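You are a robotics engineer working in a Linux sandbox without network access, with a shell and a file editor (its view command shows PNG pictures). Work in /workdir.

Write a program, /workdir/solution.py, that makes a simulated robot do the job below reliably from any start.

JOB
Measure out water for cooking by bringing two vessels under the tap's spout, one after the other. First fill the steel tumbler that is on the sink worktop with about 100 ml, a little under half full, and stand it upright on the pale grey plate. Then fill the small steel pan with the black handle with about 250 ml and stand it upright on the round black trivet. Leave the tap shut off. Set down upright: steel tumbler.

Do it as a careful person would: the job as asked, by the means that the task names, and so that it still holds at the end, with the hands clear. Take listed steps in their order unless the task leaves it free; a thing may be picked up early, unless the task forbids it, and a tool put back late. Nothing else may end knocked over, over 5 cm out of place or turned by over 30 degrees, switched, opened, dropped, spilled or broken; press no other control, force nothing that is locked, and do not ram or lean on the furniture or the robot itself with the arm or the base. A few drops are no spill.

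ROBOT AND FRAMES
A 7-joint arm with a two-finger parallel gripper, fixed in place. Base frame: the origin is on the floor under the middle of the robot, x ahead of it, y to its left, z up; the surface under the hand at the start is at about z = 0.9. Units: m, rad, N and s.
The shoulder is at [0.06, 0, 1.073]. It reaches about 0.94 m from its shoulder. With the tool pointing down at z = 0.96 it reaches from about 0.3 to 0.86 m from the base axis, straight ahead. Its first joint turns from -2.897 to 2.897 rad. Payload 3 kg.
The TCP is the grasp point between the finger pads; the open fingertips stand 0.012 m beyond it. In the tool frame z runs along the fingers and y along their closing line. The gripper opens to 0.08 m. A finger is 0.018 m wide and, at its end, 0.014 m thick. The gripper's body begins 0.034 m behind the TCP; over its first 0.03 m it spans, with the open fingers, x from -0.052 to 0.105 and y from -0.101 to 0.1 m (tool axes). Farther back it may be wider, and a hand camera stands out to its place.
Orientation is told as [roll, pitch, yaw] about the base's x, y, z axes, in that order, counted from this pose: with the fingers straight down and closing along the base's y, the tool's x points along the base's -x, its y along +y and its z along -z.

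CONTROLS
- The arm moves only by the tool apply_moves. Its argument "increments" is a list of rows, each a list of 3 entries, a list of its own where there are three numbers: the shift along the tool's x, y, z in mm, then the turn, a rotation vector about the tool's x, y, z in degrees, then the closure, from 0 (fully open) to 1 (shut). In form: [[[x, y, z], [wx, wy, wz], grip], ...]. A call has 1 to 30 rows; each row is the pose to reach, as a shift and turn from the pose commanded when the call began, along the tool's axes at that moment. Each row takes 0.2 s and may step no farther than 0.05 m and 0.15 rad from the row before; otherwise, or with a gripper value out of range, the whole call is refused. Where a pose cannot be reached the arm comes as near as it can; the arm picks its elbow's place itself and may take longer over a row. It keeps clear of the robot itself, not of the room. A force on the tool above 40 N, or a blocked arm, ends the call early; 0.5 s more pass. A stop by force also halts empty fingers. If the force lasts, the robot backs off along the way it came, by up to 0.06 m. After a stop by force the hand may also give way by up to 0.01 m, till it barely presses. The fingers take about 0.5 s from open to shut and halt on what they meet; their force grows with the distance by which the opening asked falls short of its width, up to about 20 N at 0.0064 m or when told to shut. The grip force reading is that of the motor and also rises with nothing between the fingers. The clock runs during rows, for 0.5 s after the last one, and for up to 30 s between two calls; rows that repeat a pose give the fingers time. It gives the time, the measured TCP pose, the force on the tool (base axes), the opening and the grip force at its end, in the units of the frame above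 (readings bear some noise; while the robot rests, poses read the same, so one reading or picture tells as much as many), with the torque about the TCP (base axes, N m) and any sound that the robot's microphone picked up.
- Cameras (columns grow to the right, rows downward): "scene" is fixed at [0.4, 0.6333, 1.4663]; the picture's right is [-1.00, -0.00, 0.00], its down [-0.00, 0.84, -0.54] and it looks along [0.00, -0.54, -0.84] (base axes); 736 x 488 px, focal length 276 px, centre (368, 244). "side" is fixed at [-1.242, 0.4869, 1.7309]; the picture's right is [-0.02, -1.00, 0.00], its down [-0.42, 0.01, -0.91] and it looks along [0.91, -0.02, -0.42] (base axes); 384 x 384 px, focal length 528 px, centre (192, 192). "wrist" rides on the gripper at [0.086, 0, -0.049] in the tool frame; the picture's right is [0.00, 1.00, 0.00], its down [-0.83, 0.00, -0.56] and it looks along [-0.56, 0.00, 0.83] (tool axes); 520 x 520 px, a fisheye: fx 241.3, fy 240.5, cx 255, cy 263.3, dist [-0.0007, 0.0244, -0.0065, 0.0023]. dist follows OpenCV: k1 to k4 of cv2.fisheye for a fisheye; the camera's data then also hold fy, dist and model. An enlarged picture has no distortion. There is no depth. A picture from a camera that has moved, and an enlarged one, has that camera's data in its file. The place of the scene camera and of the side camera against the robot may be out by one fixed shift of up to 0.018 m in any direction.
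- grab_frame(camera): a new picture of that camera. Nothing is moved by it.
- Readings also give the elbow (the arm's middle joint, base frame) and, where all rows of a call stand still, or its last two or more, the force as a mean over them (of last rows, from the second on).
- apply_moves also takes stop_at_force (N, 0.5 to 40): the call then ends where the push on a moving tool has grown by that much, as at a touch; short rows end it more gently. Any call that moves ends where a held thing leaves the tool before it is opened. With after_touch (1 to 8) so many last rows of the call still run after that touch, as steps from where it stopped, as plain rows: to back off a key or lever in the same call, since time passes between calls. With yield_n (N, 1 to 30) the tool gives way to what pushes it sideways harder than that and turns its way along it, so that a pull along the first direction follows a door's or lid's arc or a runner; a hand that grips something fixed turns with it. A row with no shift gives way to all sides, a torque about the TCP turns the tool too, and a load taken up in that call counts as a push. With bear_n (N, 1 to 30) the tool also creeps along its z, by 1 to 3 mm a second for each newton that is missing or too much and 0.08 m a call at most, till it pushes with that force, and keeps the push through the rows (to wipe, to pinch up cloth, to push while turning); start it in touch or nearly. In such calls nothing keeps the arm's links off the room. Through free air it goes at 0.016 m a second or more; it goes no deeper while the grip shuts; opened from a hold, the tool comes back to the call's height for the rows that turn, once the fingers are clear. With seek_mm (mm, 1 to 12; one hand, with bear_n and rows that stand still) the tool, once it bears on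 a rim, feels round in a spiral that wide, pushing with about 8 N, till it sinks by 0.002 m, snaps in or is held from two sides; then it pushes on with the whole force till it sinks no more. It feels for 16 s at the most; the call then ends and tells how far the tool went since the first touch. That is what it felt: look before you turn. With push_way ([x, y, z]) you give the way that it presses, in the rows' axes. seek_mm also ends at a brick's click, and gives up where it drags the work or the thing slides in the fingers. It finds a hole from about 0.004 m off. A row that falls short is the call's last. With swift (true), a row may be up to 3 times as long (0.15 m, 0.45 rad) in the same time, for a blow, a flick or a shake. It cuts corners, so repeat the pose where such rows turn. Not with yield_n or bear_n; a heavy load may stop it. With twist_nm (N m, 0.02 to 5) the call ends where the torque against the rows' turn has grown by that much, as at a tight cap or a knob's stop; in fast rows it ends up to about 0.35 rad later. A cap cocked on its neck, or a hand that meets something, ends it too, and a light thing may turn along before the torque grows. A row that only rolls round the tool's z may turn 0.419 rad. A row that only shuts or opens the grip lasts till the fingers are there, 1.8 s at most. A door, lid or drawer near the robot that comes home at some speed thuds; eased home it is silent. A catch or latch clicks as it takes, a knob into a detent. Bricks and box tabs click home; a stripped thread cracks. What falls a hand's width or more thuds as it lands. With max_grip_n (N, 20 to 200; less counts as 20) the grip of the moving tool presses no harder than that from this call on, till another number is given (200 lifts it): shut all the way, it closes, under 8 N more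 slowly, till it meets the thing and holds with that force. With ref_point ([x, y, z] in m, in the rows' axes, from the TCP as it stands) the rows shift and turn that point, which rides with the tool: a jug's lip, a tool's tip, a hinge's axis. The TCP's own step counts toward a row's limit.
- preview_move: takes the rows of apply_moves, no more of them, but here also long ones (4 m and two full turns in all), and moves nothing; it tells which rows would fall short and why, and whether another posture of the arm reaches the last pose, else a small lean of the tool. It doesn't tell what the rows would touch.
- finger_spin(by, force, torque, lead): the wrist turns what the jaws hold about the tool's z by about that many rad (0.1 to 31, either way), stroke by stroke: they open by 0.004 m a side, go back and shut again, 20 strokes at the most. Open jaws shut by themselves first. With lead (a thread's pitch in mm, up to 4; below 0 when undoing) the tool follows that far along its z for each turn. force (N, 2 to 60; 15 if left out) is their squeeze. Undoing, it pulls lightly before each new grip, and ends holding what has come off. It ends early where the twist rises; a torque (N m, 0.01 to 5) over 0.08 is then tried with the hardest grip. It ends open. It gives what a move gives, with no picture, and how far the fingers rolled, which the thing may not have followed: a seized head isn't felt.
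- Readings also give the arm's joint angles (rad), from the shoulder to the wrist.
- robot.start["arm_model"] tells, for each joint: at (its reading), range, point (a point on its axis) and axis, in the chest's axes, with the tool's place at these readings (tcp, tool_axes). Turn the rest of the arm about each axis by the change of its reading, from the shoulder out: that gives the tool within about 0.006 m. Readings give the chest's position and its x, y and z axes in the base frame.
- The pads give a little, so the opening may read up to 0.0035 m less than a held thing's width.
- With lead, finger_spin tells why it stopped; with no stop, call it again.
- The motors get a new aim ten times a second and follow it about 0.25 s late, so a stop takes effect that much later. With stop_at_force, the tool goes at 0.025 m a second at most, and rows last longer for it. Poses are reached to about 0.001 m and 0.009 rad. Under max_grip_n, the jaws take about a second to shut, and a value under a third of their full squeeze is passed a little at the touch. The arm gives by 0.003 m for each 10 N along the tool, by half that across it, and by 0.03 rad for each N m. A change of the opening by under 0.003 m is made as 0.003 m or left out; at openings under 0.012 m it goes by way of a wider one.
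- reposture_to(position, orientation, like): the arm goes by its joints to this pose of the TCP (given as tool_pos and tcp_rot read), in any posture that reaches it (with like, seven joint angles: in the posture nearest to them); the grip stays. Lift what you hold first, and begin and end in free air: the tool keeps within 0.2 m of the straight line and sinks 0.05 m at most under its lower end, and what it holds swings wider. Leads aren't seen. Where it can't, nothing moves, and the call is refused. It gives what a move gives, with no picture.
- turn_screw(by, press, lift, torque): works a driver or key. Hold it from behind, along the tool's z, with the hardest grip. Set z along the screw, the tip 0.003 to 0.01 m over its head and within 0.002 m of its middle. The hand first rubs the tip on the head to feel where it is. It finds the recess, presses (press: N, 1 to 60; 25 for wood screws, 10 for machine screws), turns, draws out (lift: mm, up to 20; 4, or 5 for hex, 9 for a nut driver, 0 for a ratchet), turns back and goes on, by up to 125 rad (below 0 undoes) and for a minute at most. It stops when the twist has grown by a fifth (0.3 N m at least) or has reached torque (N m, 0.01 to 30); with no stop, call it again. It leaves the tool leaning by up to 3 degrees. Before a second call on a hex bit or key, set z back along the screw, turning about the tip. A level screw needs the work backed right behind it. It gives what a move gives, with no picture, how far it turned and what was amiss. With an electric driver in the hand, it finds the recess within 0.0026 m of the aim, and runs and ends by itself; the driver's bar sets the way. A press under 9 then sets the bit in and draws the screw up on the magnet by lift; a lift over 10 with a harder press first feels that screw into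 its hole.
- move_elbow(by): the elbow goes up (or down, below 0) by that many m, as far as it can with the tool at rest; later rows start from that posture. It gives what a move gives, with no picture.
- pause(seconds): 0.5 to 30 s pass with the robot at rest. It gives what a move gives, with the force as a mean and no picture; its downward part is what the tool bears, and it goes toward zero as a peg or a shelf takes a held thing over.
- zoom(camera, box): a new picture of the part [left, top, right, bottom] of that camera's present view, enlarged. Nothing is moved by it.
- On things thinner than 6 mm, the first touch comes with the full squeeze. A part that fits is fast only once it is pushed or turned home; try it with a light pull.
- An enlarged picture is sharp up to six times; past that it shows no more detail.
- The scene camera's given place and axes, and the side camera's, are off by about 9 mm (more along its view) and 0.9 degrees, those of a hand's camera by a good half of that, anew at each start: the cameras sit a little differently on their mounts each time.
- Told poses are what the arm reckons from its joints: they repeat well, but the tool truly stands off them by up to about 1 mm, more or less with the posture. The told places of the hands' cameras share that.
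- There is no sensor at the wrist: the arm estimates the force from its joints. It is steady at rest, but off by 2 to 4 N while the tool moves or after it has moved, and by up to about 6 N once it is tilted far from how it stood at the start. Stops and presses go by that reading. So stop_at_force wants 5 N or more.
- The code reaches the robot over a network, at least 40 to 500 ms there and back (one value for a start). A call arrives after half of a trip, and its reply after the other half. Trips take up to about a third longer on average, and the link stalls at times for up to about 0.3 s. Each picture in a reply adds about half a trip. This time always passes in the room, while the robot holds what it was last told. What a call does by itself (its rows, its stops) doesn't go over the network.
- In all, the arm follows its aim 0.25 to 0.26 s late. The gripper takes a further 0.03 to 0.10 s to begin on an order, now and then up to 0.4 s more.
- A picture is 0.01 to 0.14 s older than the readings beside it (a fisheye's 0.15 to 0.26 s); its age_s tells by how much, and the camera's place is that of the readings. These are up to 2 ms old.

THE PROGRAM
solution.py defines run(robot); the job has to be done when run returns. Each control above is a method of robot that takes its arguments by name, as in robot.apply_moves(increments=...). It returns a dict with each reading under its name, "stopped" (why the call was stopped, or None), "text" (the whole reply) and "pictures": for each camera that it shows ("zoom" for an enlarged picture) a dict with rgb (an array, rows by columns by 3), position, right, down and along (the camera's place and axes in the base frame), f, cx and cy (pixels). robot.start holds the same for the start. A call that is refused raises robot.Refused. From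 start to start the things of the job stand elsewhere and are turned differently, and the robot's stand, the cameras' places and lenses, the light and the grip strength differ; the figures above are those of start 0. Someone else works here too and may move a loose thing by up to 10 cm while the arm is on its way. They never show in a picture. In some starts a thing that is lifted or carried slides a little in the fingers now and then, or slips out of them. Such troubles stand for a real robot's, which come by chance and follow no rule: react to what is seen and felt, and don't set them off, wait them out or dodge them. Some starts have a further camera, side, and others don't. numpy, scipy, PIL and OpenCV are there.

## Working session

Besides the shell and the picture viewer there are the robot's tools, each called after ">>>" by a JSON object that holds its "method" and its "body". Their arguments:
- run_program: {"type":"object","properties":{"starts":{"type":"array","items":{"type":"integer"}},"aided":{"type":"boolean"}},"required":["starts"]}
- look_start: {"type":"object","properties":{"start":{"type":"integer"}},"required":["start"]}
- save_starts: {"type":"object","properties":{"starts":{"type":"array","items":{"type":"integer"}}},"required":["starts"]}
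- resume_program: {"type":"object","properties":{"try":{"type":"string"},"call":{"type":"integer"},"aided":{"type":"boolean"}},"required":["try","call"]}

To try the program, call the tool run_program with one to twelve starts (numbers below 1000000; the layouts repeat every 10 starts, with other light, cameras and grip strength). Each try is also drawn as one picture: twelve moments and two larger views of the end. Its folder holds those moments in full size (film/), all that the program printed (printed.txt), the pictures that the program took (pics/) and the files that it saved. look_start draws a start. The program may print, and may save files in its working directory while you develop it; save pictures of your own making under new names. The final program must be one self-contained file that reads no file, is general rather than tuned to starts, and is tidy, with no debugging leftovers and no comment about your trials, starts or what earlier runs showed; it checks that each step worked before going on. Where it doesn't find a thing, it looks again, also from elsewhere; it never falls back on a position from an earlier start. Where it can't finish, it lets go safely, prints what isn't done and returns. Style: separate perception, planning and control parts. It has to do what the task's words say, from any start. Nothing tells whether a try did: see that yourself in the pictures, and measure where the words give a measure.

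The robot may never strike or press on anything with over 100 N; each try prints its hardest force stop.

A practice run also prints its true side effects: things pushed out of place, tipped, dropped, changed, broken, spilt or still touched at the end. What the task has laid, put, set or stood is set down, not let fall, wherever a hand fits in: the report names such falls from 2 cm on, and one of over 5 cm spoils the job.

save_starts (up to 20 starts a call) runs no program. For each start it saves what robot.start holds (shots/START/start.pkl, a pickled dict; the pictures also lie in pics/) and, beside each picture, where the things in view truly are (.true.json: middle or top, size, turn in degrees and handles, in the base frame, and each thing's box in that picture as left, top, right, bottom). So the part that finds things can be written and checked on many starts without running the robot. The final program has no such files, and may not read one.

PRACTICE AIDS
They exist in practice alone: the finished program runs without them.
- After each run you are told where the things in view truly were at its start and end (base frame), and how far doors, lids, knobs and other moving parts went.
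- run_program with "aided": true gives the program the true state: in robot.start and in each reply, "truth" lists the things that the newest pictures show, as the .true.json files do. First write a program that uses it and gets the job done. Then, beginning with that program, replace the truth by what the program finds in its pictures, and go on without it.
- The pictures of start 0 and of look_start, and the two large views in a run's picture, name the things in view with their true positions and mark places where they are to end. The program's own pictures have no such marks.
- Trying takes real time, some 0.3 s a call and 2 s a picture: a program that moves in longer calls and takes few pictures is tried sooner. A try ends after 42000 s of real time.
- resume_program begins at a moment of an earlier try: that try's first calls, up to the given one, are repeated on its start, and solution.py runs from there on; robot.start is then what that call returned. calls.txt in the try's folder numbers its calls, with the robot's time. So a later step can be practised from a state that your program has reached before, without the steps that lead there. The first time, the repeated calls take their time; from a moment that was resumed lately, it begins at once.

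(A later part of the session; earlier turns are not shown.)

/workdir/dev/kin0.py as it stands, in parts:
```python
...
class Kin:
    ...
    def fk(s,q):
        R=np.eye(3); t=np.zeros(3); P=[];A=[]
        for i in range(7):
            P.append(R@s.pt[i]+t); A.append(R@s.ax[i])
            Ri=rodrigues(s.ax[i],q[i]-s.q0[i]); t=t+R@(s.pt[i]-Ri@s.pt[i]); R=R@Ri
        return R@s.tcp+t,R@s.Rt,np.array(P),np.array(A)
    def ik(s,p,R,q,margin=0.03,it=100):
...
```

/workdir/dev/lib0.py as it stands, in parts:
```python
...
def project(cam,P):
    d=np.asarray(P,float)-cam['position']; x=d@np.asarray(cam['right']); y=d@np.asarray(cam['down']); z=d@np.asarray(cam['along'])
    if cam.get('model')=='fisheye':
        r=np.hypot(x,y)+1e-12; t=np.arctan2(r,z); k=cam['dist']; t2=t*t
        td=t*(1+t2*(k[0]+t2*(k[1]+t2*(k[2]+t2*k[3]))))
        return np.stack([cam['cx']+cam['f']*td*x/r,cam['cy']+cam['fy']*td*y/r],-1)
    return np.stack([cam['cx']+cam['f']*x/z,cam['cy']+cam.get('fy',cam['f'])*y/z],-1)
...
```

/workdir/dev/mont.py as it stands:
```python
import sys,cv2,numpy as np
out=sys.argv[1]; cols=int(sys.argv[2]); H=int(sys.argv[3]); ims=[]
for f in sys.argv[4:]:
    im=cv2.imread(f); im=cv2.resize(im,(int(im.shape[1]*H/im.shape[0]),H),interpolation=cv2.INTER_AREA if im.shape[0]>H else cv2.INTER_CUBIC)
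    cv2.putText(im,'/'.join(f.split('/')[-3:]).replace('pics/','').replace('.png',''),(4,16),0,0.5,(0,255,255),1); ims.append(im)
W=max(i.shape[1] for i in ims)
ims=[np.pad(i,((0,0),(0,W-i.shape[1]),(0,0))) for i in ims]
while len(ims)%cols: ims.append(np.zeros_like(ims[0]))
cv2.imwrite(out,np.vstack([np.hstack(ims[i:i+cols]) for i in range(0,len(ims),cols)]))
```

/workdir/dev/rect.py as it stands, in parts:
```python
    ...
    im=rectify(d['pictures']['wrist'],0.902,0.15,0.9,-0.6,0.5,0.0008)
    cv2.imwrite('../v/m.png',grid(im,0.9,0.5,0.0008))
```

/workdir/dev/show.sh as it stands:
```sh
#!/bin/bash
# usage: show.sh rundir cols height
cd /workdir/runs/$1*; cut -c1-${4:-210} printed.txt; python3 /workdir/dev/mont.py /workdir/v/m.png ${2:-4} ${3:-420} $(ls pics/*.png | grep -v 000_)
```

```bash
/workdir/dev/show.sh 006 4 420 260 | sed -E 's/ q \[.*//' | grep -v "^move\|^chest\|^elbow\|^joint"
```

```text
grip t 10.3 p [0.7879, -0.2543, 1.0383] r [0.028, -1.014, 0.361] F [-0.8, 3.3, -2.5] T [0.08, -0.27, -0.39] w 0.012 30.5
lever t 12.8 p [0.7751, -0.2541, 1.0372] r [-0.102, -1.157, 0.476] F [2.0, 3.1, -2.7] T [0.24, -0.38, -0.22] w 0.012 29.9
   TRUE {'name': 'tap lever', 'centre': [0.785, -0.248, 0.972], 'handles': [[0.775, -0.254, 1.036]], 'now': 8.8}
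   TRUE {'name': 'tap spout', 'centre': [0.71, -0.183, 1.172], 'handles': [[0.598, -0.175, 1.136]], 'now': -4.0}
grip t 34.0 p [0.6429, 0.0987, 0.9751] r [-0.002, -0.437, 0.178] F [-1.4, 2.1, -1.4] T [-0.35, -0.31, -0.06] w 0.0658 30.1
pause t 42.1 p [0.5295, -0.1891, 0.97] r [0.0, -0.869, -0.001] F [-1.2, 5.7, -2.7] T [-0.48, -0.36, -0.35] w 0.0658 30.5
pause t 44.0 p [0.5295, -0.1891, 0.97] r [0.0, -0.869, -0.001] F [-1.2, 5.7, -2.7] T [-0.47, -0.37, -0.36] w 0.0658 30.4
in t 45.5 p [0.5893, -0.1882, 0.9703] r [-0.002, -0.873, 0.0] F [-1.5, 5.3, -3.3] T [-0.58, -0.5, -0.39] w 0.0658 29.8
pause t 46.9 p [0.5892, -0.1884, 0.9701] r [-0.002, -0.873, 0.0] F [-1.7, 5.3, -3.5] T [-0.58, -0.51, -0.42] w 0.0658 30.0
pause t 48.3 p [0.5892, -0.1884, 0.9701] r [-0.002, -0.873, 0.0] F [-1.7, 5.3, -3.7] T [-0.58, -0.5, -0.42] w 0.0658 29.5
pause t 49.7 p [0.5892, -0.1884, 0.97] r [-0.002, -0.873, 0.0] F [-1.7, 5.2, -3.8] T [-0.58, -0.49, -0.41] w 0.0658 30.0
pause t 51.1 p [0.5892, -0.1884, 0.97] r [-0.002, -0.873, 0.0] F [-1.7, 5.3, -4.0] T [-0.58, -0.49, -0.42] w 0.0658 29.9
pause t 52.5 p [0.5892, -0.1884, 0.9699] r [0.0, -0.873, 0.0] F [-1.7, 5.3, -4.2] T [-0.58, -0.49, -0.42] w 0.0658 29.6
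pause t 53.9 p [0.5892, -0.1884, 0.9699] r [0.0, -0.873, 0.0] F [-1.7, 5.3, -4.4] T [-0.59, -0.49, -0.43] w 0.0658 30.1
pause t 55.3 p [0.5892, -0.1884, 0.9699] r [-0.002, -0.873, 0.0] F [-1.7, 5.3, -4.6] T [-0.58, -0.48, -0.43] w 0.0658 30.0
pause t 56.7 p [0.5892, -0.1884, 0.9698] r [-0.002, -0.873, 0.0] F [-1.7, 5.3, -4.7] T [-0.59, -0.49, -0.43] w 0.0658 30.0
   TRUE {'name': 'steel tumbler', 'centre': [0.604, -0.188, 0.945], 'size': [0.078, 0.076, 0.094], 'yaw': -156.0, 'tilt': 25, 'foot_top_z': [0.881, 1.009]}
out t 58.9 p [0.5291, -0.1881, 0.97] r [0.0, -0.871, 0.0] F [-0.7, 4.3, -5.3] T [-0.46, -0.32, -0.26] w 0.0658 30.1
pause t 60.4 p [0.5293, -0.1882, 0.9701] r [0.0, -0.871, 0.0] F [-0.7, 4.3, -5.3] T [-0.46, -0.33, -0.26] w 0.0658 30.0
pause t 61.8 p [0.5293, -0.1882, 0.9702] r [0.0, -0.871, 0.0] F [-0.7, 4.3, -5.3] T [-0.45, -0.33, -0.27] w 0.0658 29.8
pause t 63.2 p [0.5293, -0.1882, 0.9702] r [0.0, -0.871, 0.0] F [-0.6, 4.3, -5.3] T [-0.46, -0.33, -0.26] w 0.0658 29.9
STOPPED time_s: 73.0
tool_pos: [0.5998, 0.3303, 0.9803]
tcp_rot: [-0.002, -0.438, 0.52]
wrist_force: [0.6, 3.3, -1.2]
ft_torque: [-0.33, -0.2, -0.05]
grip_width: 0.0658
finger_force: 29.7
stopped in row 6: the force on the tool changed by as much as was asked; the commanded pose now lies on the row's line, as far along as the tool got
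   TRUE {'name': 'steel tumbler', 'centre': [0.602, 0.332, 0.952], 'size': [0.078, 0.076, 0.094], 'yaw': -128.0, 'tilt': 0, 'foot_top_z': [0.905, 0.999]}
grip t 100.6 p [0.4007, 0.1395, 0.9633] r [0.002, 0.38, -3.135] F [0.0, 2.9, -0.9] T [-0.41, 0.0, -0.11] w 0.0247 30.6
pause t 102.0 p [0.4007, 0.1395, 0.9633] r [0.002, 0.38, -3.135] F [0.0, 3.1, -1.1] T [-0.4, 0.0, -0.13] w 0.0247 29.8
   TRUE {'name': 'milk pan', 'centre': [0.424, 0.143, 0.949], 'size': [0.288, 0.145, 0.098], 'yaw': -180.0, 'tilt': 1, 'foot_top_z': [0.896, 1.002], 'handles': [[0.338, 0.14, 0.974]]}
pause t 106.6 p [0.4006, 0.139, 1.0129] r [-0.003, 0.383, -3.136] F [-1.6, 2.4, -5.4] T [-0.33, -0.17, 0.12] w 0.0247 30.3
   TRUE {'name': 'milk pan', 'centre': [0.424, 0.142, 0.998], 'size': [0.288, 0.145, 0.098], 'yaw': -180.0, 'tilt': 2, 'foot_top_z': [0.945, 1.052], 'handles': [[0.338, 0.139, 1.023]]}
pause t 113.9 p [0.4031, -0.1555, 0.9994] r [0.0, 0.518, 2.972] F [-0.8, 2.9, -5.4] T [-0.39, 0.0, 0.01] w 0.0247 29.5
in t 115.4 p [0.4823, -0.1685, 0.9991] r [0.001, 0.518, 2.974] F [-0.9, 2.7, -4.4] T [-0.42, 0.1, -0.14] w 0.0247 30.1
pause t 117.3 p [0.4825, -0.1685, 0.9995] r [0.001, 0.518, 2.972] F [-0.6, 2.2, -5.2] T [-0.42, 0.06, 0.04] w 0.0247 29.9
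pause t 119.2 p [0.4825, -0.1685, 0.9994] r [0.001, 0.516, 2.972] F [-0.6, 2.3, -5.4] T [-0.42, 0.08, 0.05] w 0.0247 30.0
pause t 121.1 p [0.4825, -0.1685, 0.9993] r [0.001, 0.516, 2.972] F [-0.6, 2.3, -5.6] T [-0.41, 0.1, 0.04] w 0.0247 29.9
pause t 123.0 p [0.4825, -0.1685, 0.9992] r [0.002, 0.515, 2.972] F [-0.6, 2.3, -5.9] T [-0.41, 0.12, 0.05] w 0.0247 30.2
pause t 124.9 p [0.4825, -0.1685, 0.9991] r [0.002, 0.515, 2.972] F [-0.6, 2.3, -6.1] T [-0.4, 0.14, 0.04] w 0.0247 30.6
pause t 126.8 p [0.4825, -0.1685, 0.9991] r [0.002, 0.513, 2.972] F [-0.5, 2.3, -6.4] T [-0.4, 0.2, 0.04] w 0.0247 29.5
pause t 128.7 p [0.4825, -0.1685, 0.999] r [0.002, 0.513, 2.972] F [-0.6, 2.3, -6.6] T [-0.4, 0.21, 0.05] w 0.0247 29.8
pause t 130.6 p [0.4825, -0.1685, 0.9989] r [0.002, 0.513, 2.972] F [-0.5, 2.3, -6.9] T [-0.39, 0.23, 0.04] w 0.0247 30.3
pause t 132.5 p [0.4826, -0.1684, 0.9988] r [0.002, 0.511, 2.972] F [-0.5, 2.3, -7.1] T [-0.38, 0.26, 0.05] w 0.0247 30.0
pause t 134.4 p [0.4826, -0.1684, 0.9988] r [0.002, 0.511, 2.972] F [-0.5, 2.3, -7.3] T [-0.39, 0.27, 0.04] w 0.0247 29.9
   TRUE {'name': 'milk pan', 'centre': [0.508, -0.168, 0.987], 'size': [0.288, 0.145, 0.098], 'yaw': 170.0, 'tilt': 9, 'foot_top_z': [0.917, 1.058], 'handles': [[0.42, -0.157, 1.001]]}
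out t 137.1 p [0.4025, -0.1549, 0.999] r [-0.002, 0.516, 2.97] F [-0.3, 3.1, -7.3] T [-0.17, 0.3, -0.08] w 0.0247 30.0
pause t 139.0 p [0.4035, -0.1547, 0.9989] r [-0.002, 0.516, 2.97] F [0.2, 2.9, -7.8] T [-0.19, 0.32, -0.02] w 0.0247 30.3
pause t 140.9 p [0.4035, -0.1547, 0.9989] r [-0.002, 0.516, 2.97] F [0.3, 2.8, -7.8] T [-0.19, 0.33, -0.01] w 0.0247 30.1
pause t 142.8 p [0.4035, -0.1547, 0.9989] r [-0.002, 0.516, 2.97] F [0.3, 2.8, -7.7] T [-0.19, 0.34, -0.02] w 0.0247 29.7
   TRUE {'name': 'milk pan', 'centre': [0.429, -0.155, 0.988], 'size': [0.288, 0.145, 0.098], 'yaw': 170.0, 'tilt': 9, 'foot_top_z': [0.916, 1.06], 'handles': [[0.341, -0.143, 1.001]]}
   TRUE {'name': 'milk pan', 'centre': [0.417, -0.074, 1.01], 'size': [0.288, 0.145, 0.098], 'yaw': 170.0, 'tilt': 10, 'foot_top_z': [0.937, 1.083], 'handles': [[0.329, -0.062, 1.022]]}
   TRUE {'name': 'milk pan', 'centre': [0.417, -0.05, 0.847], 'size': [0.288, 0.145, 0.098], 'yaw': 156.0, 'tilt': 36, 'foot_top_z': [0.717, 0.978], 'handles': [[0.368, -0.028, 0.918]]}
STOPPED time_s: 161.5
tool_pos: [0.0841, -0.4051, 1.2276]
tcp_rot: [-0.091, -0.201, -0.115]
wrist_force: [0.9, 6.2, -0.9]
ft_torque: [-0.59, -0.2, 0.13]
grip_width: 0.0557
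finger_force: 0.1
stops so far: 1, the hardest at 60 N
stopped in row 7: the force on the tool passed its limit at 60 N (the readings are from after the stop); the commanded pose is now the measured one
grip t 172.8 p [0.7788, -0.2531, 1.0439] r [-0.094, -1.152, 0.466] F [-1.7, 5.4, -3.4] T [-0.17, -0.64, -0.47] w 0.0118 29.9
lever t 175.5 p [0.7914, -0.2532, 1.0448] r [0.063, -0.995, 0.325] F [-8.0, 5.2, -2.8] T [-0.13, -0.34, -0.43] w 0.0115 29.6
   TRUE {'name': 'tap lever', 'centre': [0.788, -0.248, 0.972], 'handles': [[0.786, -0.254, 1.037]], 'now': 1.1}
   TRUE {'name': 'tap spout', 'centre': [0.713, -0.169, 1.172], 'handles': [[0.604, -0.141, 1.136]], 'now': -14.4}
```

View /workdir/v/m.png

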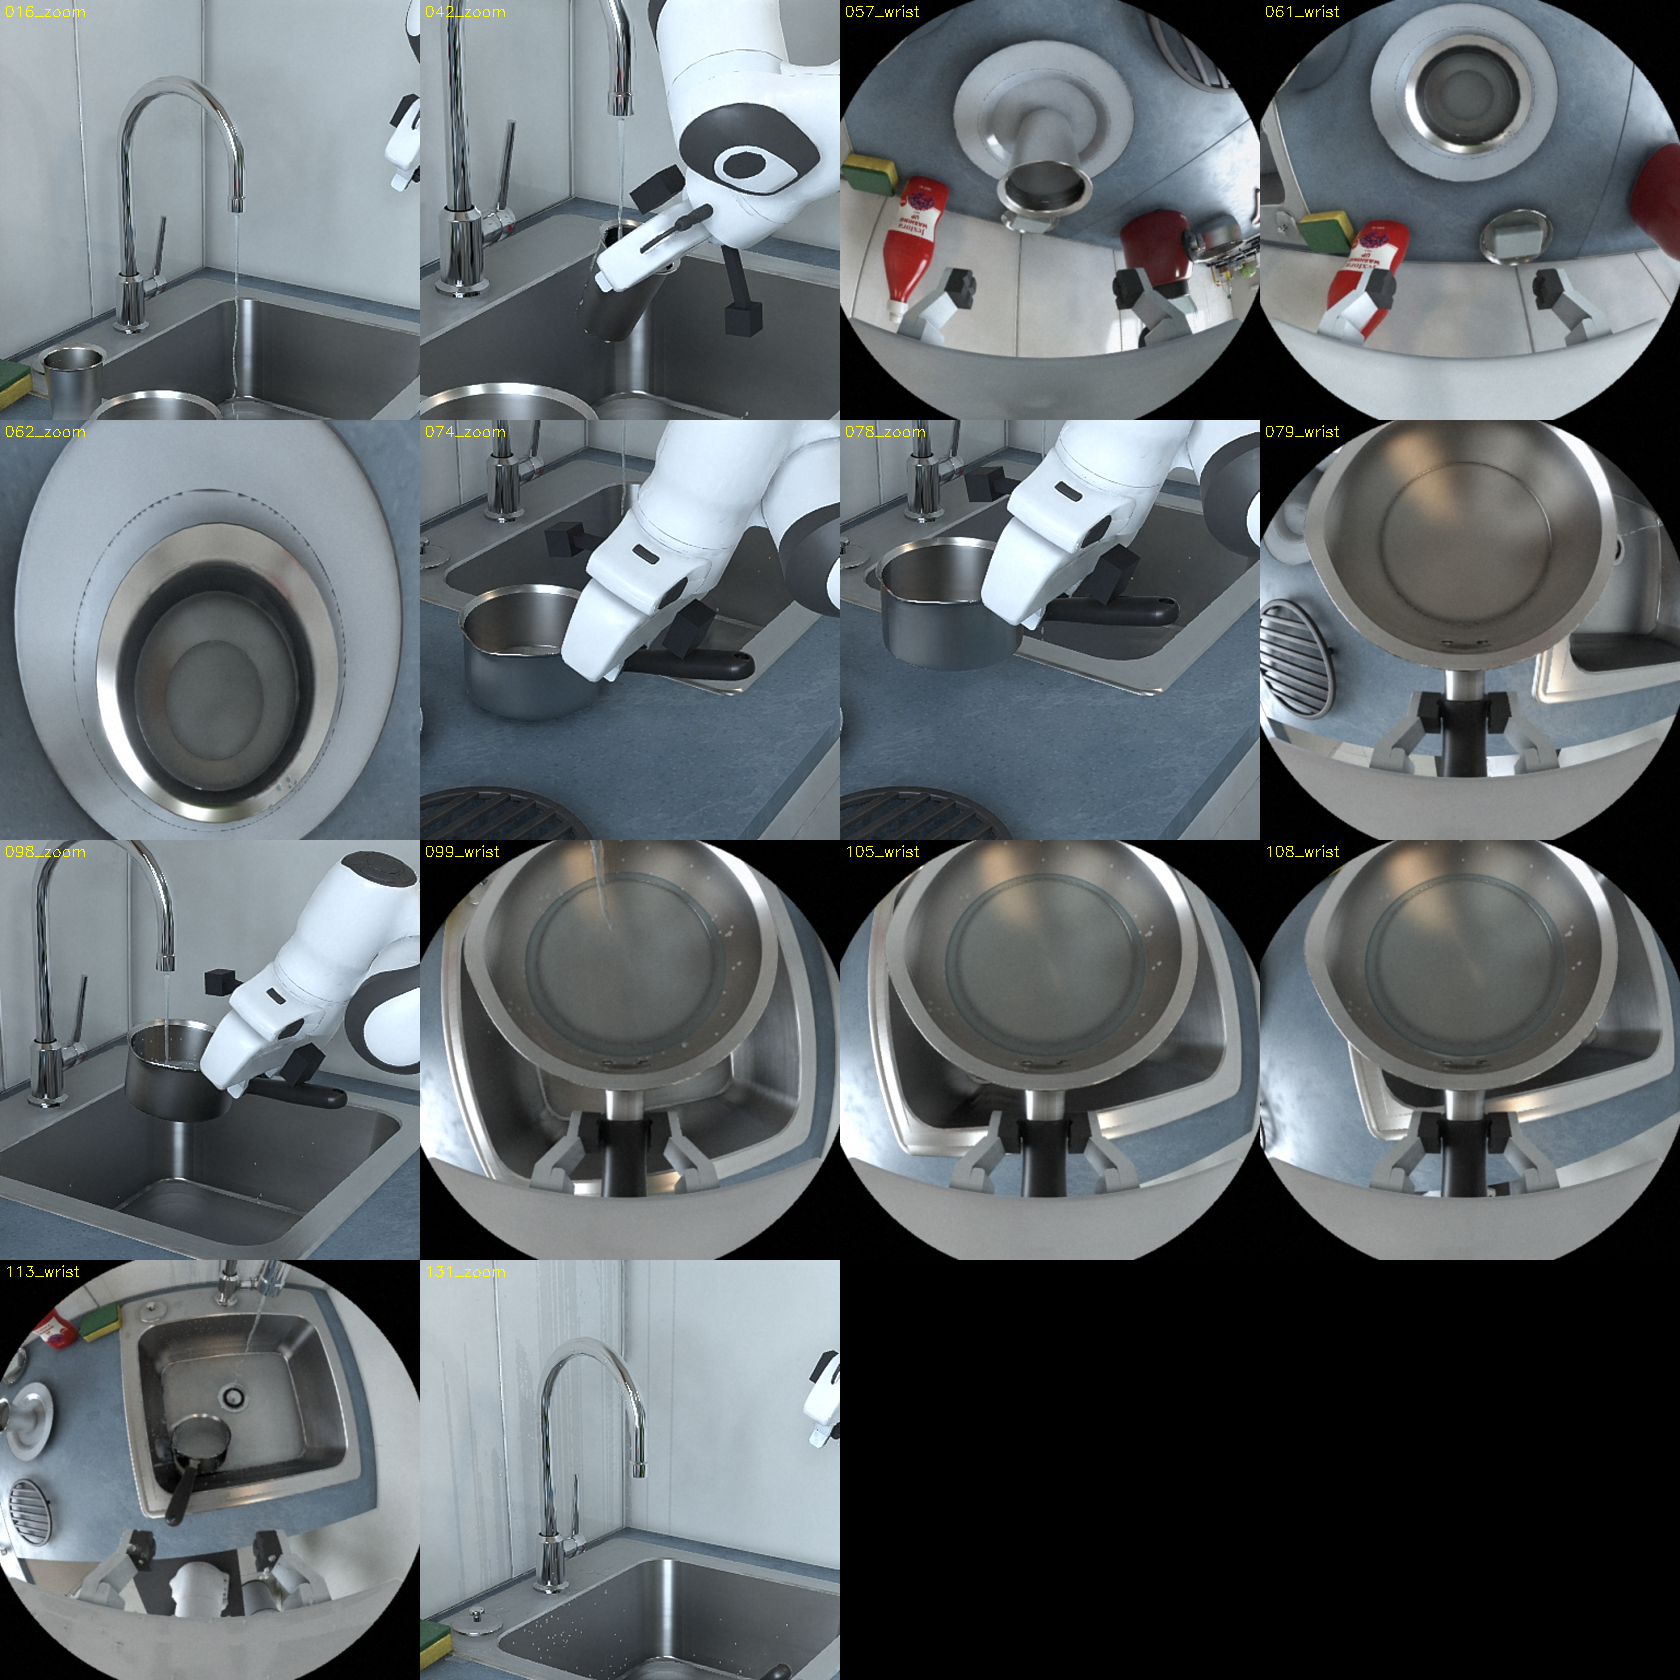

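```bash
cd /workdir/runs/006_start1; grep -E "^(move|in|out|lever|grip) " printed.txt | sed -E 's/ F \[.*\] w/ w/' | cut -c1-175; grep -n -i "short\|could" printed.txt | cut -c1-300; python3 -c "
import pickle
print(pickle.load(open('w7.pkl','rb'))['text'])"; sed -n 70,85p calls.txt
```

```text
move t 1.4 p [0.4202, -0.2994, 1.2005] r [0.005, -0.348, 0.005] w 0.0799 0.0 q [-0.499, -0.456, -0.234, 2.274, 0.15, 1.059, -0.785] stop None
move t 3.2 p [0.52, -0.3598, 1.1208] r [-0.004, -0.784, 0.174] w 0.0401 0.1 q [-0.234, -0.11, -0.525, 2.213, 0.906, 0.73, -1.555] stop None
move t 5.4 p [0.6599, -0.329, 1.0797] r [-0.002, -1.014, 0.387] w 0.0401 0.1 q [-0.227, 0.278, -0.459, 1.904, 1.405, 0.942, -1.923] stop None
move t 7.1 p [0.7485, -0.2693, 1.065] r [-0.002, -1.012, 0.386] w 0.0401 0.2 q [-0.15, 0.417, -0.374, 1.747, 1.477, 0.815, -1.85] stop None
move t 9.0 p [0.7876, -0.2533, 1.0385] r [-0.002, -1.014, 0.386] w 0.0401 0.0 q [-0.143, 0.534, -0.337, 1.635, 1.52, 0.778, -1.843] stop None
grip t 10.3 p [0.7879, -0.2543, 1.0383] r [0.028, -1.014, 0.361] w 0.012 30.5 q [-0.147, 0.538, -0.339, 1.632, 1.517, 0.791, -1.827] stop None
lever t 12.8 p [0.7751, -0.2541, 1.0372] r [-0.102, -1.157, 0.476] w 0.012 29.9 q [-0.197, 0.496, -0.291, 1.717, 1.735, 0.817, -2.091] stop None
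move t 14.5 p [0.7748, -0.254, 1.0373] r [-0.096, -1.159, 0.468] w 0.0396 0.0 q [-0.195, 0.496, -0.29, 1.719, 1.738, 0.815, -2.091] stop None
move t 16.0 p [0.7316, -0.2696, 1.0568] r [-0.142, -1.152, 0.51] w 0.0396 0.1 q [-0.215, 0.375, -0.316, 1.847, 1.696, 0.84, -2.122] stop None
move t 17.7 p [0.6602, -0.3291, 1.0801] r [-0.14, -1.152, 0.51] w 0.0396 0.0 q [-0.307, 0.271, -0.387, 1.943, 1.585, 0.97, -2.119] stop None
move t 19.6 p [0.5202, -0.3599, 1.1206] r [0.002, -0.785, 0.175] w 0.0396 0.0 q [-0.307, -0.103, -0.457, 2.21, 0.92, 0.744, -1.564] stop None
move t 21.7 p [0.4192, -0.3001, 1.1498] r [-0.005, -0.437, 0.003] w 0.0396 0.1 q [-0.524, -0.468, -0.23, 2.44, 0.248, 0.846, -0.885] stop None
move t 26.0 p [0.4193, 0.0507, 1.151] r [-0.002, -0.4, -0.002] w 0.0797 0.0 q [-0.079, -0.892, 0.213, 2.733, 0.164, 0.895, 0.014] stop None
move t 28.5 p [0.6184, 0.094, 1.0553] r [-0.002, -0.437, 0.171] w 0.0797 0.1 q [-0.115, -0.091, 0.283, 2.372, 0.056, 0.421, -0.044] stop None
move t 30.4 p [0.6182, 0.0944, 0.9753] r [-0.002, -0.438, 0.178] w 0.0797 0.0 q [-0.113, 0.066, 0.276, 2.435, -0.049, 0.206, 0.024] stop None
move t 32.2 p [0.643, 0.0986, 0.9749] r [-0.002, -0.437, 0.178] w 0.0797 0.1 q [-0.101, 0.131, 0.258, 2.347, -0.096, 0.234, 0.059] stop None
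grip t 34.0 p [0.6429, 0.0987, 0.9751] r [-0.002, -0.437, 0.178] w 0.0658 30.1 q [-0.101, 0.131, 0.26, 2.347, -0.096, 0.232, 0.059] stop None
move t 35.7 p [0.6426, 0.0988, 1.0351] r [-0.002, -0.437, 0.178] w 0.0658 30.1 q [-0.112, 0.014, 0.279, 2.309, 0.0, 0.382, -0.01] stop None
move t 37.8 p [0.5497, -0.0499, 1.0305] r [0.005, -0.433, 0.0] w 0.0658 29.9 q [-0.18, -0.258, 0.089, 2.625, 0.192, 0.349, -0.257] stop None
move t 40.2 p [0.5291, -0.1894, 0.9698] r [0.0, -0.869, -0.003] w 0.0658 30.3 q [0.618, -0.094, -0.958, 2.492, 2.119, 0.236, -2.41] stop None
in t 45.5 p [0.5893, -0.1882, 0.9703] r [-0.002, -0.873, 0.0] w 0.0658 29.8 q [0.621, 0.134, -0.925, 2.353, 2.059, 0.339, -2.196] stop None
out t 58.9 p [0.5291, -0.1881, 0.97] r [0.0, -0.871, 0.0] w 0.0658 30.1 q [0.604, -0.098, -0.941, 2.494, 2.119, 0.237, -2.412] stop None
move t 66.0 p [0.5292, -0.0497, 1.0503] r [-0.002, -0.436, 0.0] w 0.0658 29.8 q [-0.312, -0.368, 0.222, 2.662, 0.284, 0.419, -0.321] stop None
move t 69.5 p [0.5996, 0.3304, 1.0538] r [-0.002, -0.438, 0.521] w 0.0658 29.8 q [-0.063, 0.124, 0.618, 2.142, -0.176, 0.464, 0.154] stop None
move t 70.8 p [0.5995, 0.3308, 0.9931] r [-0.002, -0.44, 0.521] w 0.0658 30.8 q [-0.003, 0.232, 0.543, 2.182, -0.342, 0.337, 0.279] stop None
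move t 73.0 p [0.5998, 0.3303, 0.9803] r [-0.002, -0.438, 0.52] w 0.0658 29.7 q [0.016, 0.257, 0.517, 2.183, -0.38, 0.312, 0.309] stop stopped in row 6: the force on the tool 
move t 74.3 p [0.5997, 0.3304, 0.9804] r [-0.002, -0.44, 0.52] w 0.0797 0.0 q [0.016, 0.257, 0.517, 2.185, -0.382, 0.311, 0.309] stop None
move t 76.0 p [0.5781, 0.3175, 0.9801] r [-0.002, -0.44, 0.52] w 0.0797 0.0 q [-0.017, 0.187, 0.545, 2.279, -0.332, 0.274, 0.278] stop None
move t 77.7 p [0.5782, 0.3177, 1.0803] r [0.0, -0.44, 0.52] w 0.0797 0.1 q [-0.077, -0.005, 0.627, 2.203, -0.021, 0.504, 0.047] stop None
move t 80.4 p [0.6201, 0.3302, 1.1203] r [0.0, 0.002, 0.004] w 0.0797 0.0 q [0.045, 0.34, 0.579, 1.546, -0.188, 1.312, 0.644] stop None
move t 81.9 p [0.6902, 0.3303, 1.07] r [0.0, 0.005, 0.007] w 0.0797 0.1 q [0.115, 0.59, 0.517, 1.302, -0.284, 1.325, 0.621] stop None
move t 86.0 p [0.4511, 0.1991, 1.1497] r [0.005, 0.0, 0.007] w 0.0797 0.0 q [-0.106, -0.436, 0.494, 2.26, 0.216, 1.278, 0.279] stop None
move t 89.7 p [0.4011, 0.1387, 1.1124] r [0.005, -0.004, 1.578] w 0.0557 0.1 q [0.227, -0.595, 0.136, 2.529, 0.086, 1.208, -1.269] stop None
move t 93.2 p [0.4013, 0.1393, 1.113] r [-0.002, 0.0, 3.066] w 0.0557 0.0 q [0.529, -0.595, -0.124, 2.531, -0.073, 1.204, -2.613] stop None
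move t 94.9 p [0.4011, 0.1391, 1.1129] r [-0.002, 0.379, -3.136] w 0.0557 0.0 q [0.485, -0.803, -0.042, 2.773, -0.253, 0.84, -2.559] stop None
move t 96.6 p [0.4005, 0.1388, 0.9934] r [-0.002, 0.38, -3.136] w 0.0557 0.0 q [0.394, -0.59, -0.003, 2.972, -0.344, 0.428, -2.466] stop None
move t 98.8 p [0.4009, 0.1394, 0.9632] r [-0.001, 0.377, -3.136] w 0.0557 0.1 q [0.344, -0.492, 0.03, 2.995, -0.396, 0.307, -2.416] stop None
grip t 100.6 p [0.4007, 0.1395, 0.9633] r [0.002, 0.38, -3.135] w 0.0247 30.6 q [0.339, -0.492, 0.037, 2.995, -0.403, 0.305, -2.409] stop None
move t 104.7 p [0.4007, 0.139, 1.0132] r [-0.003, 0.383, -3.136] w 0.0247 29.5 q [0.426, -0.648, -0.028, 2.951, -0.332, 0.504, -2.482] stop None
move t 110.9 p [0.4028, -0.1556, 1.0195] r [0.0, 0.518, 2.972] w 0.0247 29.9 q [0.209, -0.871, -0.897, 2.944, -0.991, 0.503, -2.793] stop None
move t 112.0 p [0.403, -0.1557, 0.9991] r [0.0, 0.518, 2.971] w 0.0247 30.4 q [0.208, -0.789, -0.941, 2.957, -1.049, 0.407, -2.763] stop None
in t 115.4 p [0.4823, -0.1685, 0.9991] r [0.001, 0.518, 2.974] w 0.0247 30.1 q [0.499, -0.496, -1.07, 2.74, -0.941, 0.265, -2.726] stop None
out t 137.1 p [0.4025, -0.1549, 0.999] r [-0.002, 0.516, 2.97] w 0.0247 30.0 q [0.208, -0.791, -0.939, 2.957, -1.047, 0.408, -2.763] stop None
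move t 145.1 p [0.3918, -0.0738, 1.0207] r [0.0, 0.522, 2.972] w 0.0247 30.1 q [0.41, -1.124, -0.88, 3.035, -1.196, 0.754, -2.445] stop None
move t 146.2 p [0.3918, -0.074, 1.0207] r [0.002, 0.522, 2.972] w 0.0247 29.7 q [0.41, -1.122, -0.878, 3.033, -1.194, 0.754, -2.447] stop None
move t 147.9 p [0.3918, -0.0739, 1.0207] r [0.002, 0.522, 2.974] w 0.0247 30.9 q [0.41, -1.122, -0.878, 3.035, -1.194, 0.754, -2.447] stop None
move t 149.2 p [0.3918, -0.0739, 1.0209] r [0.002, 0.523, 2.974] w 0.0557 0.0 q [0.41, -1.121, -0.878, 3.033, -1.194, 0.754, -2.447] stop None
move t 151.3 p [0.3818, -0.0723, 1.1705] r [0.0, 0.522, 2.974] w 0.0557 0.1 q [0.531, -1.293, -0.545, 2.779, -0.792, 1.155, -2.576] stop None
move t 155.2 p [0.1759, -0.3318, 1.2332] r [-0.056, 0.038, 2.009] w 0.0557 0.0 q [0.108, -1.164, -0.724, 2.218, -0.672, 1.822, -2.484] stop None
move t 158.9 p [0.1757, -0.3311, 1.2333] r [-0.042, -0.058, 0.438] w 0.0557 0.0 q [-0.3, -0.899, -0.604, 2.262, -0.424, 1.611, -1.192] stop None
move t 161.5 p [0.0841, -0.4051, 1.2276] r [-0.091, -0.201, -0.115] w 0.0557 0.1 q [-0.483, -0.874, -0.749, 2.227, -0.442, 1.433, -0.934] stop stopped in row 7: the force on t
move t 165.6 p [0.522, -0.3584, 1.1243] r [0.019, -0.794, 0.157] w 0.0396 0.0 q [0.663, -0.536, -1.323, 2.269, 0.209, 0.506, -1.084] stop None
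move t 167.7 p [0.662, -0.3286, 1.0853] r [-0.101, -1.152, 0.475] w 0.0396 0.0 q [1.299, -0.967, -1.679, 2.051, 0.204, 0.269, -1.41] stop None
move t 169.4 p [0.7354, -0.2694, 1.0647] r [-0.103, -1.152, 0.473] w 0.0396 0.1 q [1.576, -0.981, -1.785, 1.955, 0.201, 0.131, -1.365] stop None
move t 171.5 p [0.7789, -0.2531, 1.0436] r [-0.103, -1.152, 0.475] w 0.0396 0.2 q [1.744, -1.028, -1.871, 1.831, 0.183, 0.106, -1.353] stop None
grip t 172.8 p [0.7788, -0.2531, 1.0439] r [-0.094, -1.152, 0.466] w 0.0118 29.9 q [1.744, -1.026, -1.871, 1.831, 0.183, 0.108, -1.351] stop None
lever t 175.5 p [0.7914, -0.2532, 1.0448] r [0.063, -0.995, 0.325] w 0.0115 29.6 q [1.88, -0.862, -2.044, 1.721, 0.204, 0.279, -1.159] stop None
move t 177.2 p [0.7914, -0.2532, 1.0448] r [0.068, -0.993, 0.318] w 0.0406 0.0 q [1.878, -0.862, -2.042, 1.721, 0.204, 0.283, -1.157] stop None
move t 178.6 p [0.7542, -0.2692, 1.0727] r [0.045, -0.993, 0.344] w 0.0406 0.1 q [1.717, -0.798, -1.943, 1.824, 0.218, 0.314, -1.176] stop None
move t 180.4 p [0.6622, -0.329, 1.0847] r [0.047, -0.993, 0.342] w 0.0406 0.0 q [1.354, -0.766, -1.768, 1.988, 0.26, 0.417, -1.293] stop None
move t 182.5 p [0.5214, -0.3587, 1.1234] r [0.022, -0.796, 0.155] w 0.0406 0.0 q [0.653, -0.515, -1.314, 2.269, 0.257, 0.511, -1.119] stop None
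move t 184.5 p [0.4208, -0.2991, 1.1538] r [0.012, -0.445, -0.012] w 0.0406 0.2 q [-0.026, -0.593, -0.668, 2.436, -0.105, 0.836, -0.604] stop None
taken
70 123.0 s pause
71 124.9 s pause
72 126.8 s pause
73 128.7 s pause
74 130.6 s pause
75 132.5 s pause
76 134.4 s pause
77 134.8 s zoom
78 135.4 s grab_frame
79 137.1 s apply_moves
80 139.0 s pause
81 140.9 s pause
82 142.8 s pause
83 143.2 s grab_frame
84 145.1 s apply_moves
85 146.2 s apply_moves
```

```bash
cd /workdir/dev && cat > g1.py <<'EOF'
from lib0 import *
o=pickle.load(open('../runs/006_start1/s0.pkl','rb')); c=o['pictures']['zoom']
o2=pickle.load(open('../runs/003_start1/scene_lev.pkl','rb')); 
res=0.0005
def plane(c,f,shape):
    I,J=np.meshgrid(np.arange(shape[0]),np.arange(shape[1]),indexing='ij')
    uv=project(c,f(I*res,J*res)).astype(np.float32)
    return cv2.remap(c['rgb'],uv[...,0],uv[...,1],cv2.INTER_CUBIC)[:,:,::-1].copy()
a=plane(c,lambda i,j:np.stack([0.85-j,-0.185+0*i,1.32-i],-1),(900,620))
for z in np.arange(0.9,1.32,0.02):
    r=int((1.32-z)/res); cv2.putText(a,f'{z:.2f}',(0,r+4),0,0.4,(0,0,255),1)
    for x in np.arange(0.56,0.85,0.02): cv2.drawMarker(a,(int((0.85-x)/res),r),(0,0,255),0,4)
for x in np.arange(0.56,0.85,0.04): cv2.putText(a,f'{x:.2f}',(int((0.85-x)/res)-15,12),0,0.4,(0,0,255),1)
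c=pickle.load(open('../runs/003_start1/w1z.pkl','rb'))['pictures']['zoom']
b=plane(c,lambda i,j:np.stack([0.788+0*i,-0.13-j/2,1.1-i/2],-1),(900,620))
for z in np.arange(0.89,1.1,0.01):
    r=int((1.1-z)/res*2); cv2.putText(b,f'{z:.2f}',(0,r+4),0,0.4,(0,0,255),1)
    for x in np.arange(-0.13,-0.29,-0.01): cv2.drawMarker(b,(int((-0.13-x)/res*2),r),(0,0,255),0,4)
for x in np.arange(-0.13,-0.29,-0.02): cv2.putText(b,f'{x:.2f}',(int((-0.13-x)/res*2)-15,12),0,0.4,(0,0,255),1)
cv2.imwrite('../v/m.png',np.hstack([a,b]))
EOF
python3 g1.py
```

```text
(no output)
```

View /workdir/v/m.png

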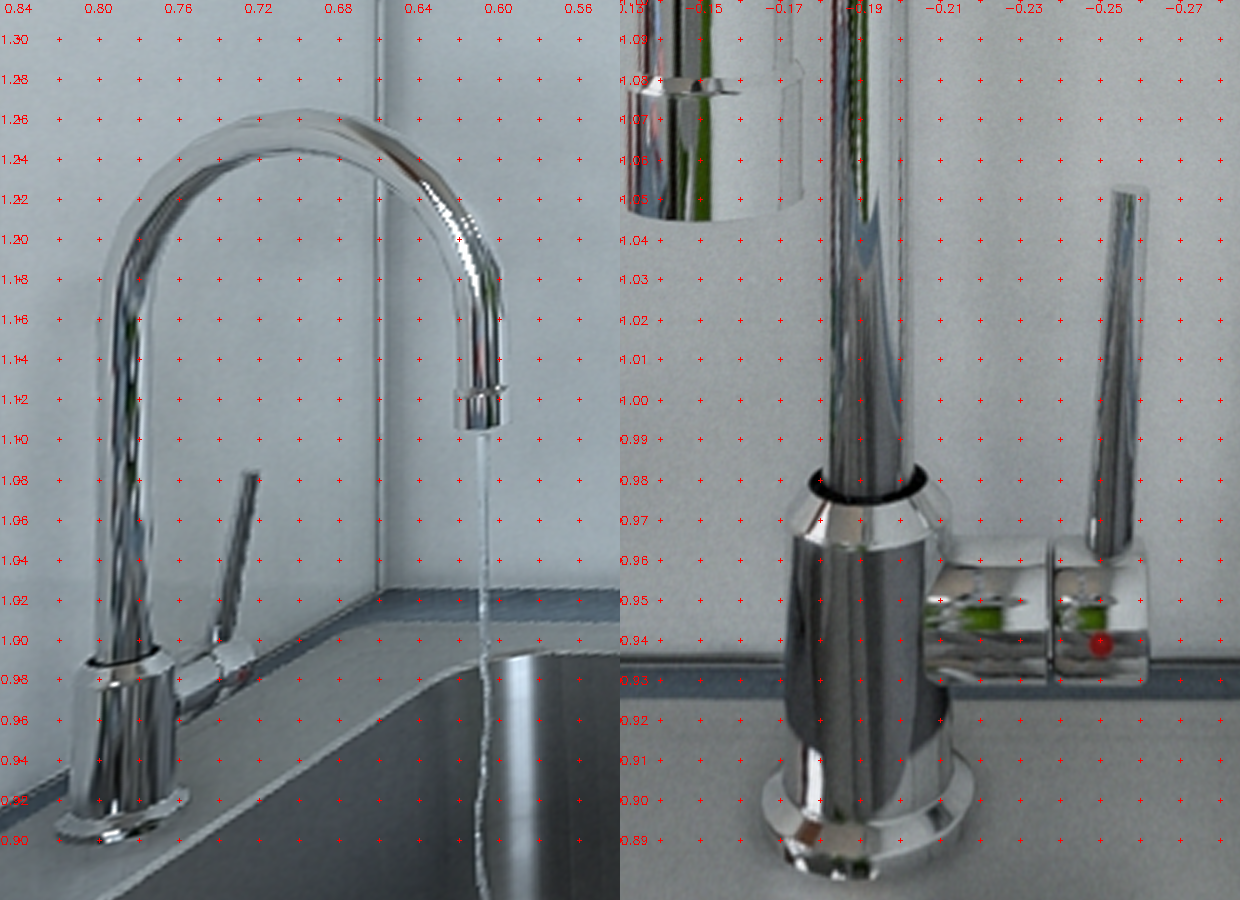

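```bash
cd /workdir/dev && cat > k2.py <<'EOF'
from lib0 import *
import re,sys
exec(open('kin0.py').read())
np.set_printoptions(precision=2,suppress=True,linewidth=200)
d=pickle.load(open('../shots/1/start.pkl','rb')); K=Kin(d)
def load(f):
    Q=[np.array(d['joint angles'])]
    for l in open(f):
        m=re.search(r' q (\[.*?\])',l)
        if m and not l.startswith('pause'): Q.append(np.array(eval(m.group(1))))
    return Q
for f in ('../runs/004_start1/printed.txt','../runs/006_start1/printed.txt'):
  Q=load(f)
  for a,b in zip(Q,Q[1:]):
    if np.abs(a-b).max()<0.1: continue
    p0,R0_,_,_=K.fk(a); p1,R1,Pb,_=K.fk(b); rv=Rot.from_matrix(R0_.T@R1).as_rotvec(); q=a
    for t in np.linspace(0,1,30)[1:]:
        q,e=K.ik(p0+(p1-p0)*t,R0_@Rot.from_rotvec(rv*t).as_matrix(),q,margin=0)
    P=K.fk(q)[2]
    def sw(P):
        n=P[4]-P[0]; n/=np.linalg.norm(n); e=P[3]-P[0]; e-=n*(e@n); z=np.array([0,0,1.])-n*n[2]; z/=np.linalg.norm(z); return np.degrees(np.arctan2(e@np.cross(z,n),e@z))
    print(b,q-b,'swivel from %.0f true %.0f pred %.0f'%(sw(K.fk(a)[2]),sw(Pb),sw(P)),'wrist err %.3f'%np.linalg.norm(P[4]-Pb[4]))
EOF
python3 k2.py | head -52
```

```text
[-0.39 -0.34 -0.39  2.17  0.4   1.08 -1.28] [-0.01  0.    0.01 -0.    0.    0.   -0.  ] swivel from -2 true -9 pred -9 wrist err 0.000
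[-0.23  0.35 -0.28  1.8   1.44  0.76 -1.83] [-0. -0.  0.  0. -0. -0.  0.] swivel from -9 true 6 pred 6 wrist err 0.000
[-0.21  0.52 -0.24  1.65  1.49  0.71 -1.82] [ 0.    0.   -0.01  0.    0.    0.   -0.  ] swivel from 6 true 7 pred 7 wrist err 0.000
[-0.22  0.51 -0.24  1.65  1.47  0.72 -1.8 ] [ 0.  0. -0.  0.  0.  0. -0.] swivel from 6 true 7 pred 7 wrist err 0.000
[-0.24  0.36 -0.26  1.8   1.44  0.76 -1.84] [ 0.    0.   -0.01 -0.    0.    0.   -0.  ] swivel from 7 true 5 pred 5 wrist err 0.000
[-0.5  -0.46 -0.23  2.27  0.15  1.06 -0.79] [-0.01  0.    0.01 -0.    0.    0.   -0.  ] swivel from -2 true -8 pred -8 wrist err 0.000
[-0.23 -0.11 -0.53  2.21  0.91  0.73 -1.55] [-0.02  0.    0.02 -0.    0.    0.   -0.  ] swivel from -8 true -3 pred -3 wrist err 0.000
[-0.23  0.28 -0.46  1.9   1.41  0.94 -1.92] [ 0. -0. -0.  0.  0. -0. -0.] swivel from -3 true 7 pred 7 wrist err 0.000
[-0.15  0.42 -0.37  1.75  1.48  0.81 -1.85] [ 0.01  0.   -0.01  0.    0.    0.   -0.  ] swivel from 7 true 9 pred 9 wrist err 0.000
[-0.14  0.53 -0.34  1.64  1.52  0.78 -1.84] [ 0.    0.   -0.01  0.    0.    0.   -0.  ] swivel from 9 true 10 pred 10 wrist err 0.000
[-0.2   0.5  -0.29  1.72  1.74  0.82 -2.09] [ 0.  0. -0.  0.  0.  0.  0.] swivel from 10 true 8 pred 8 wrist err 0.000
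[-0.21  0.38 -0.32  1.85  1.7   0.84 -2.12] [ 0.  0. -0.  0.  0.  0.  0.] swivel from 8 true 7 pred 7 wrist err 0.000
[-0.31  0.27 -0.39  1.94  1.58  0.97 -2.12] [ 0.    0.   -0.01  0.    0.    0.   -0.  ] swivel from 7 true 6 pred 6 wrist err 0.000
[-0.31 -0.1  -0.46  2.21  0.92  0.74 -1.56] [-0.  0.  0.  0.  0. -0. -0.] swivel from 6 true -3 pred -3 wrist err 0.000
[-0.52 -0.47 -0.23  2.44  0.25  0.85 -0.89] [-0.01  0.    0.01 -0.    0.01  0.   -0.01] swivel from -3 true -7 pred -7 wrist err 0.000
[-0.08 -0.89  0.21  2.73  0.16  0.9   0.01] [-0.23 -0.05  0.19 -0.01  0.23  0.05 -0.18] swivel from -7 true 14 pred 29 wrist err 0.016
[-0.12 -0.09  0.28  2.37  0.06  0.42 -0.04] [-0.02 -0.    0.02  0.    0.   -0.   -0.  ] swivel from 14 true 2 pred 2 wrist err 0.000
[-0.11  0.07  0.28  2.44 -0.05  0.21  0.02] [-0. -0.  0.  0. -0.  0.  0.] swivel from 2 true -1 pred -1 wrist err 0.000
[-0.11  0.01  0.28  2.31  0.    0.38 -0.01] [-0.  0.  0.  0. -0. -0.  0.] swivel from -2 true -0 pred -0 wrist err 0.000
[-0.18 -0.26  0.09  2.62  0.19  0.35 -0.26] [-0.01 -0.    0.01 -0.    0.01  0.   -0.  ] swivel from -0 true 1 pred 2 wrist err 0.000
[ 0.62 -0.09 -0.96  2.49  2.12  0.24 -2.41] [ 0.6  -0.76 -0.51  0.18 -1.26 -0.77  0.83] swivel from 1 true -5 pred -49 wrist err 0.071
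[ 0.62  0.13 -0.93  2.35  2.06  0.34 -2.2 ] [ 0.01  0.   -0.01  0.   -0.    0.    0.  ] swivel from -5 true 6 pred 6 wrist err 0.000
[ 0.6  -0.1  -0.94  2.49  2.12  0.24 -2.41] [ 0.01 -0.   -0.01 -0.    0.   -0.   -0.  ] swivel from 6 true -5 pred -5 wrist err 0.000
[-0.31 -0.37  0.22  2.66  0.28  0.42 -0.32] [ 0.  0. -0.  0. -0. -0.  0.] swivel from -5 true 5 pred 5 wrist err 0.000
[-0.06  0.12  0.62  2.14 -0.18  0.46  0.15] [-0.04  0.    0.04 -0.   -0.01  0.    0.01] swivel from 5 true -4 pred -5 wrist err 0.001
[-0.    0.23  0.54  2.18 -0.34  0.34  0.28] [-0.  0.  0. -0. -0.  0.  0.] swivel from -4 true -7 pred -7 wrist err 0.000
[-0.08 -0.01  0.63  2.2  -0.02  0.5   0.05] [-0.01 -0.    0.01  0.   -0.   -0.    0.  ] swivel from -6 true 0 pred 0 wrist err 0.000
[ 0.04  0.34  0.58  1.55 -0.19  1.31  0.64] [-0.    0.    0.01  0.   -0.   -0.    0.  ] swivel from 0 true -12 pred -12 wrist err 0.000
[ 0.12  0.59  0.52  1.3  -0.28  1.32  0.62] [-0.01  0.    0.01  0.   -0.    0.    0.  ] swivel from -12 true -17 pred -17 wrist err 0.000
[-0.11 -0.44  0.49  2.26  0.22  1.28  0.28] [ 0.03  0.01 -0.03  0.   -0.01 -0.    0.01] swivel from -17 true 15 pred 14 wrist err 0.001
[ 0.23 -0.59  0.14  2.53  0.09  1.21 -1.27] [-0.02 -0.    0.02 -0.    0.01  0.   -0.01] swivel from 15 true 6 pred 7 wrist err 0.001
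[ 0.53 -0.59 -0.12  2.53 -0.07  1.2  -2.61] [ 0.01 -0.   -0.01 -0.   -0.    0.    0.  ] swivel from 6 true -5 pred -6 wrist err 0.000
[ 0.48 -0.8  -0.04  2.77 -0.25  0.84 -2.56] [-0.  0.  0.  0.  0. -0. -0.] swivel from -5 true -2 pred -2 wrist err 0.000
[ 0.39 -0.59 -0.    2.97 -0.34  0.43 -2.47] [ 0.01 -0.   -0.01 -0.   -0.01  0.    0.01] swivel from -2 true -0 pred -0 wrist err 0.001
[ 0.34 -0.49  0.03  3.   -0.4   0.31 -2.42] [-0. -0.  0.  0.  0. -0. -0.] swivel from -0 true 1 pred 1 wrist err 0.000
[ 0.43 -0.65 -0.03  2.95 -0.33  0.5  -2.48] [-0.   -0.    0.01  0.    0.01 -0.   -0.  ] swivel from 1 true -1 pred -1 wrist err 0.000
[ 0.21 -0.87 -0.9   2.94 -0.99  0.5  -2.79] [-0.02  0.02  0.03  0.    0.04 -0.02 -0.02] swivel from -1 true -40 pred -38 wrist err 0.002
[ 0.5  -0.5  -1.07  2.74 -0.94  0.27 -2.73] [-0.  0.  0.  0.  0. -0. -0.] swivel from -37 true -25 pred -25 wrist err 0.000
[ 0.21 -0.79 -0.94  2.96 -1.05  0.41 -2.76] [ 0. -0. -0. -0. -0.  0.  0.] swivel from -25 true -37 pred -37 wrist err 0.000
[ 0.41 -1.12 -0.88  3.04 -1.2   0.75 -2.44] [-0.02  0.02  0.02  0.    0.02 -0.02 -0.01] swivel from -37 true -51 pred -49 wrist err 0.001
[ 0.53 -1.29 -0.55  2.78 -0.79  1.16 -2.58] [ 0. -0. -0. -0. -0.  0.  0.] swivel from -50 true -58 pred -58 wrist err 0.000
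[ 0.11 -1.16 -0.72  2.22 -0.67  1.82 -2.48] [ 0. -0. -0. -0. -0.  0.  0.] swivel from -58 true -76 pred -76 wrist err 0.000
[-0.3  -0.9  -0.6   2.26 -0.42  1.61 -1.19] [-0.  0.  0.  0.  0. -0. -0.] swivel from -76 true -48 pred -48 wrist err 0.000
[-0.48 -0.87 -0.75  2.23 -0.44  1.43 -0.93] [ 0.01 -0.   -0.   -0.   -0.    0.    0.  ] swivel from -48 true -51 pred -51 wrist err 0.000
[ 0.66 -0.54 -1.32  2.27  0.21  0.51 -1.08] [ 0.   -0.01 -0.    0.   -0.02 -0.    0.01] swivel from -51 true -32 pred -33 wrist err 0.001
[ 1.3  -0.97 -1.68  2.05  0.2   0.27 -1.41] [ 0.    0.   -0.    0.    0.01  0.   -0.  ] swivel from -32 true -56 pred -56 wrist err 0.000
[ 1.58 -0.98 -1.78  1.96  0.2   0.13 -1.36] [ 0.    0.   -0.   -0.    0.01  0.   -0.01] swivel from -56 true -55 pred -55 wrist err 0.001
[ 1.74 -1.03 -1.87  1.83  0.18  0.11 -1.35] [ 0.    0.   -0.   -0.    0.01  0.   -0.01] swivel from -55 true -55 pred -55 wrist err 0.001
[ 1.88 -0.86 -2.04  1.72  0.2   0.28 -1.16] [ 0.  0. -0.  0.  0. -0. -0.] swivel from -55 true -43 pred -43 wrist err 0.000
[ 1.72 -0.8  -1.94  1.82  0.22  0.31 -1.18] [ 0.    0.   -0.   -0.    0.01  0.   -0.01] swivel from -43 true -42 pred -42 wrist err 0.001
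[ 1.35 -0.77 -1.77  1.99  0.26  0.42 -1.29] [-0.   -0.01  0.    0.   -0.02 -0.    0.01] swivel from -42 true -44 pred -44 wrist err 0.001
[ 0.65 -0.52 -1.31  2.27  0.26  0.51 -1.12] [-0.    0.01  0.   -0.    0.01  0.   -0.01] swivel from -44 true -31 pred -31 wrist err 0.001
```

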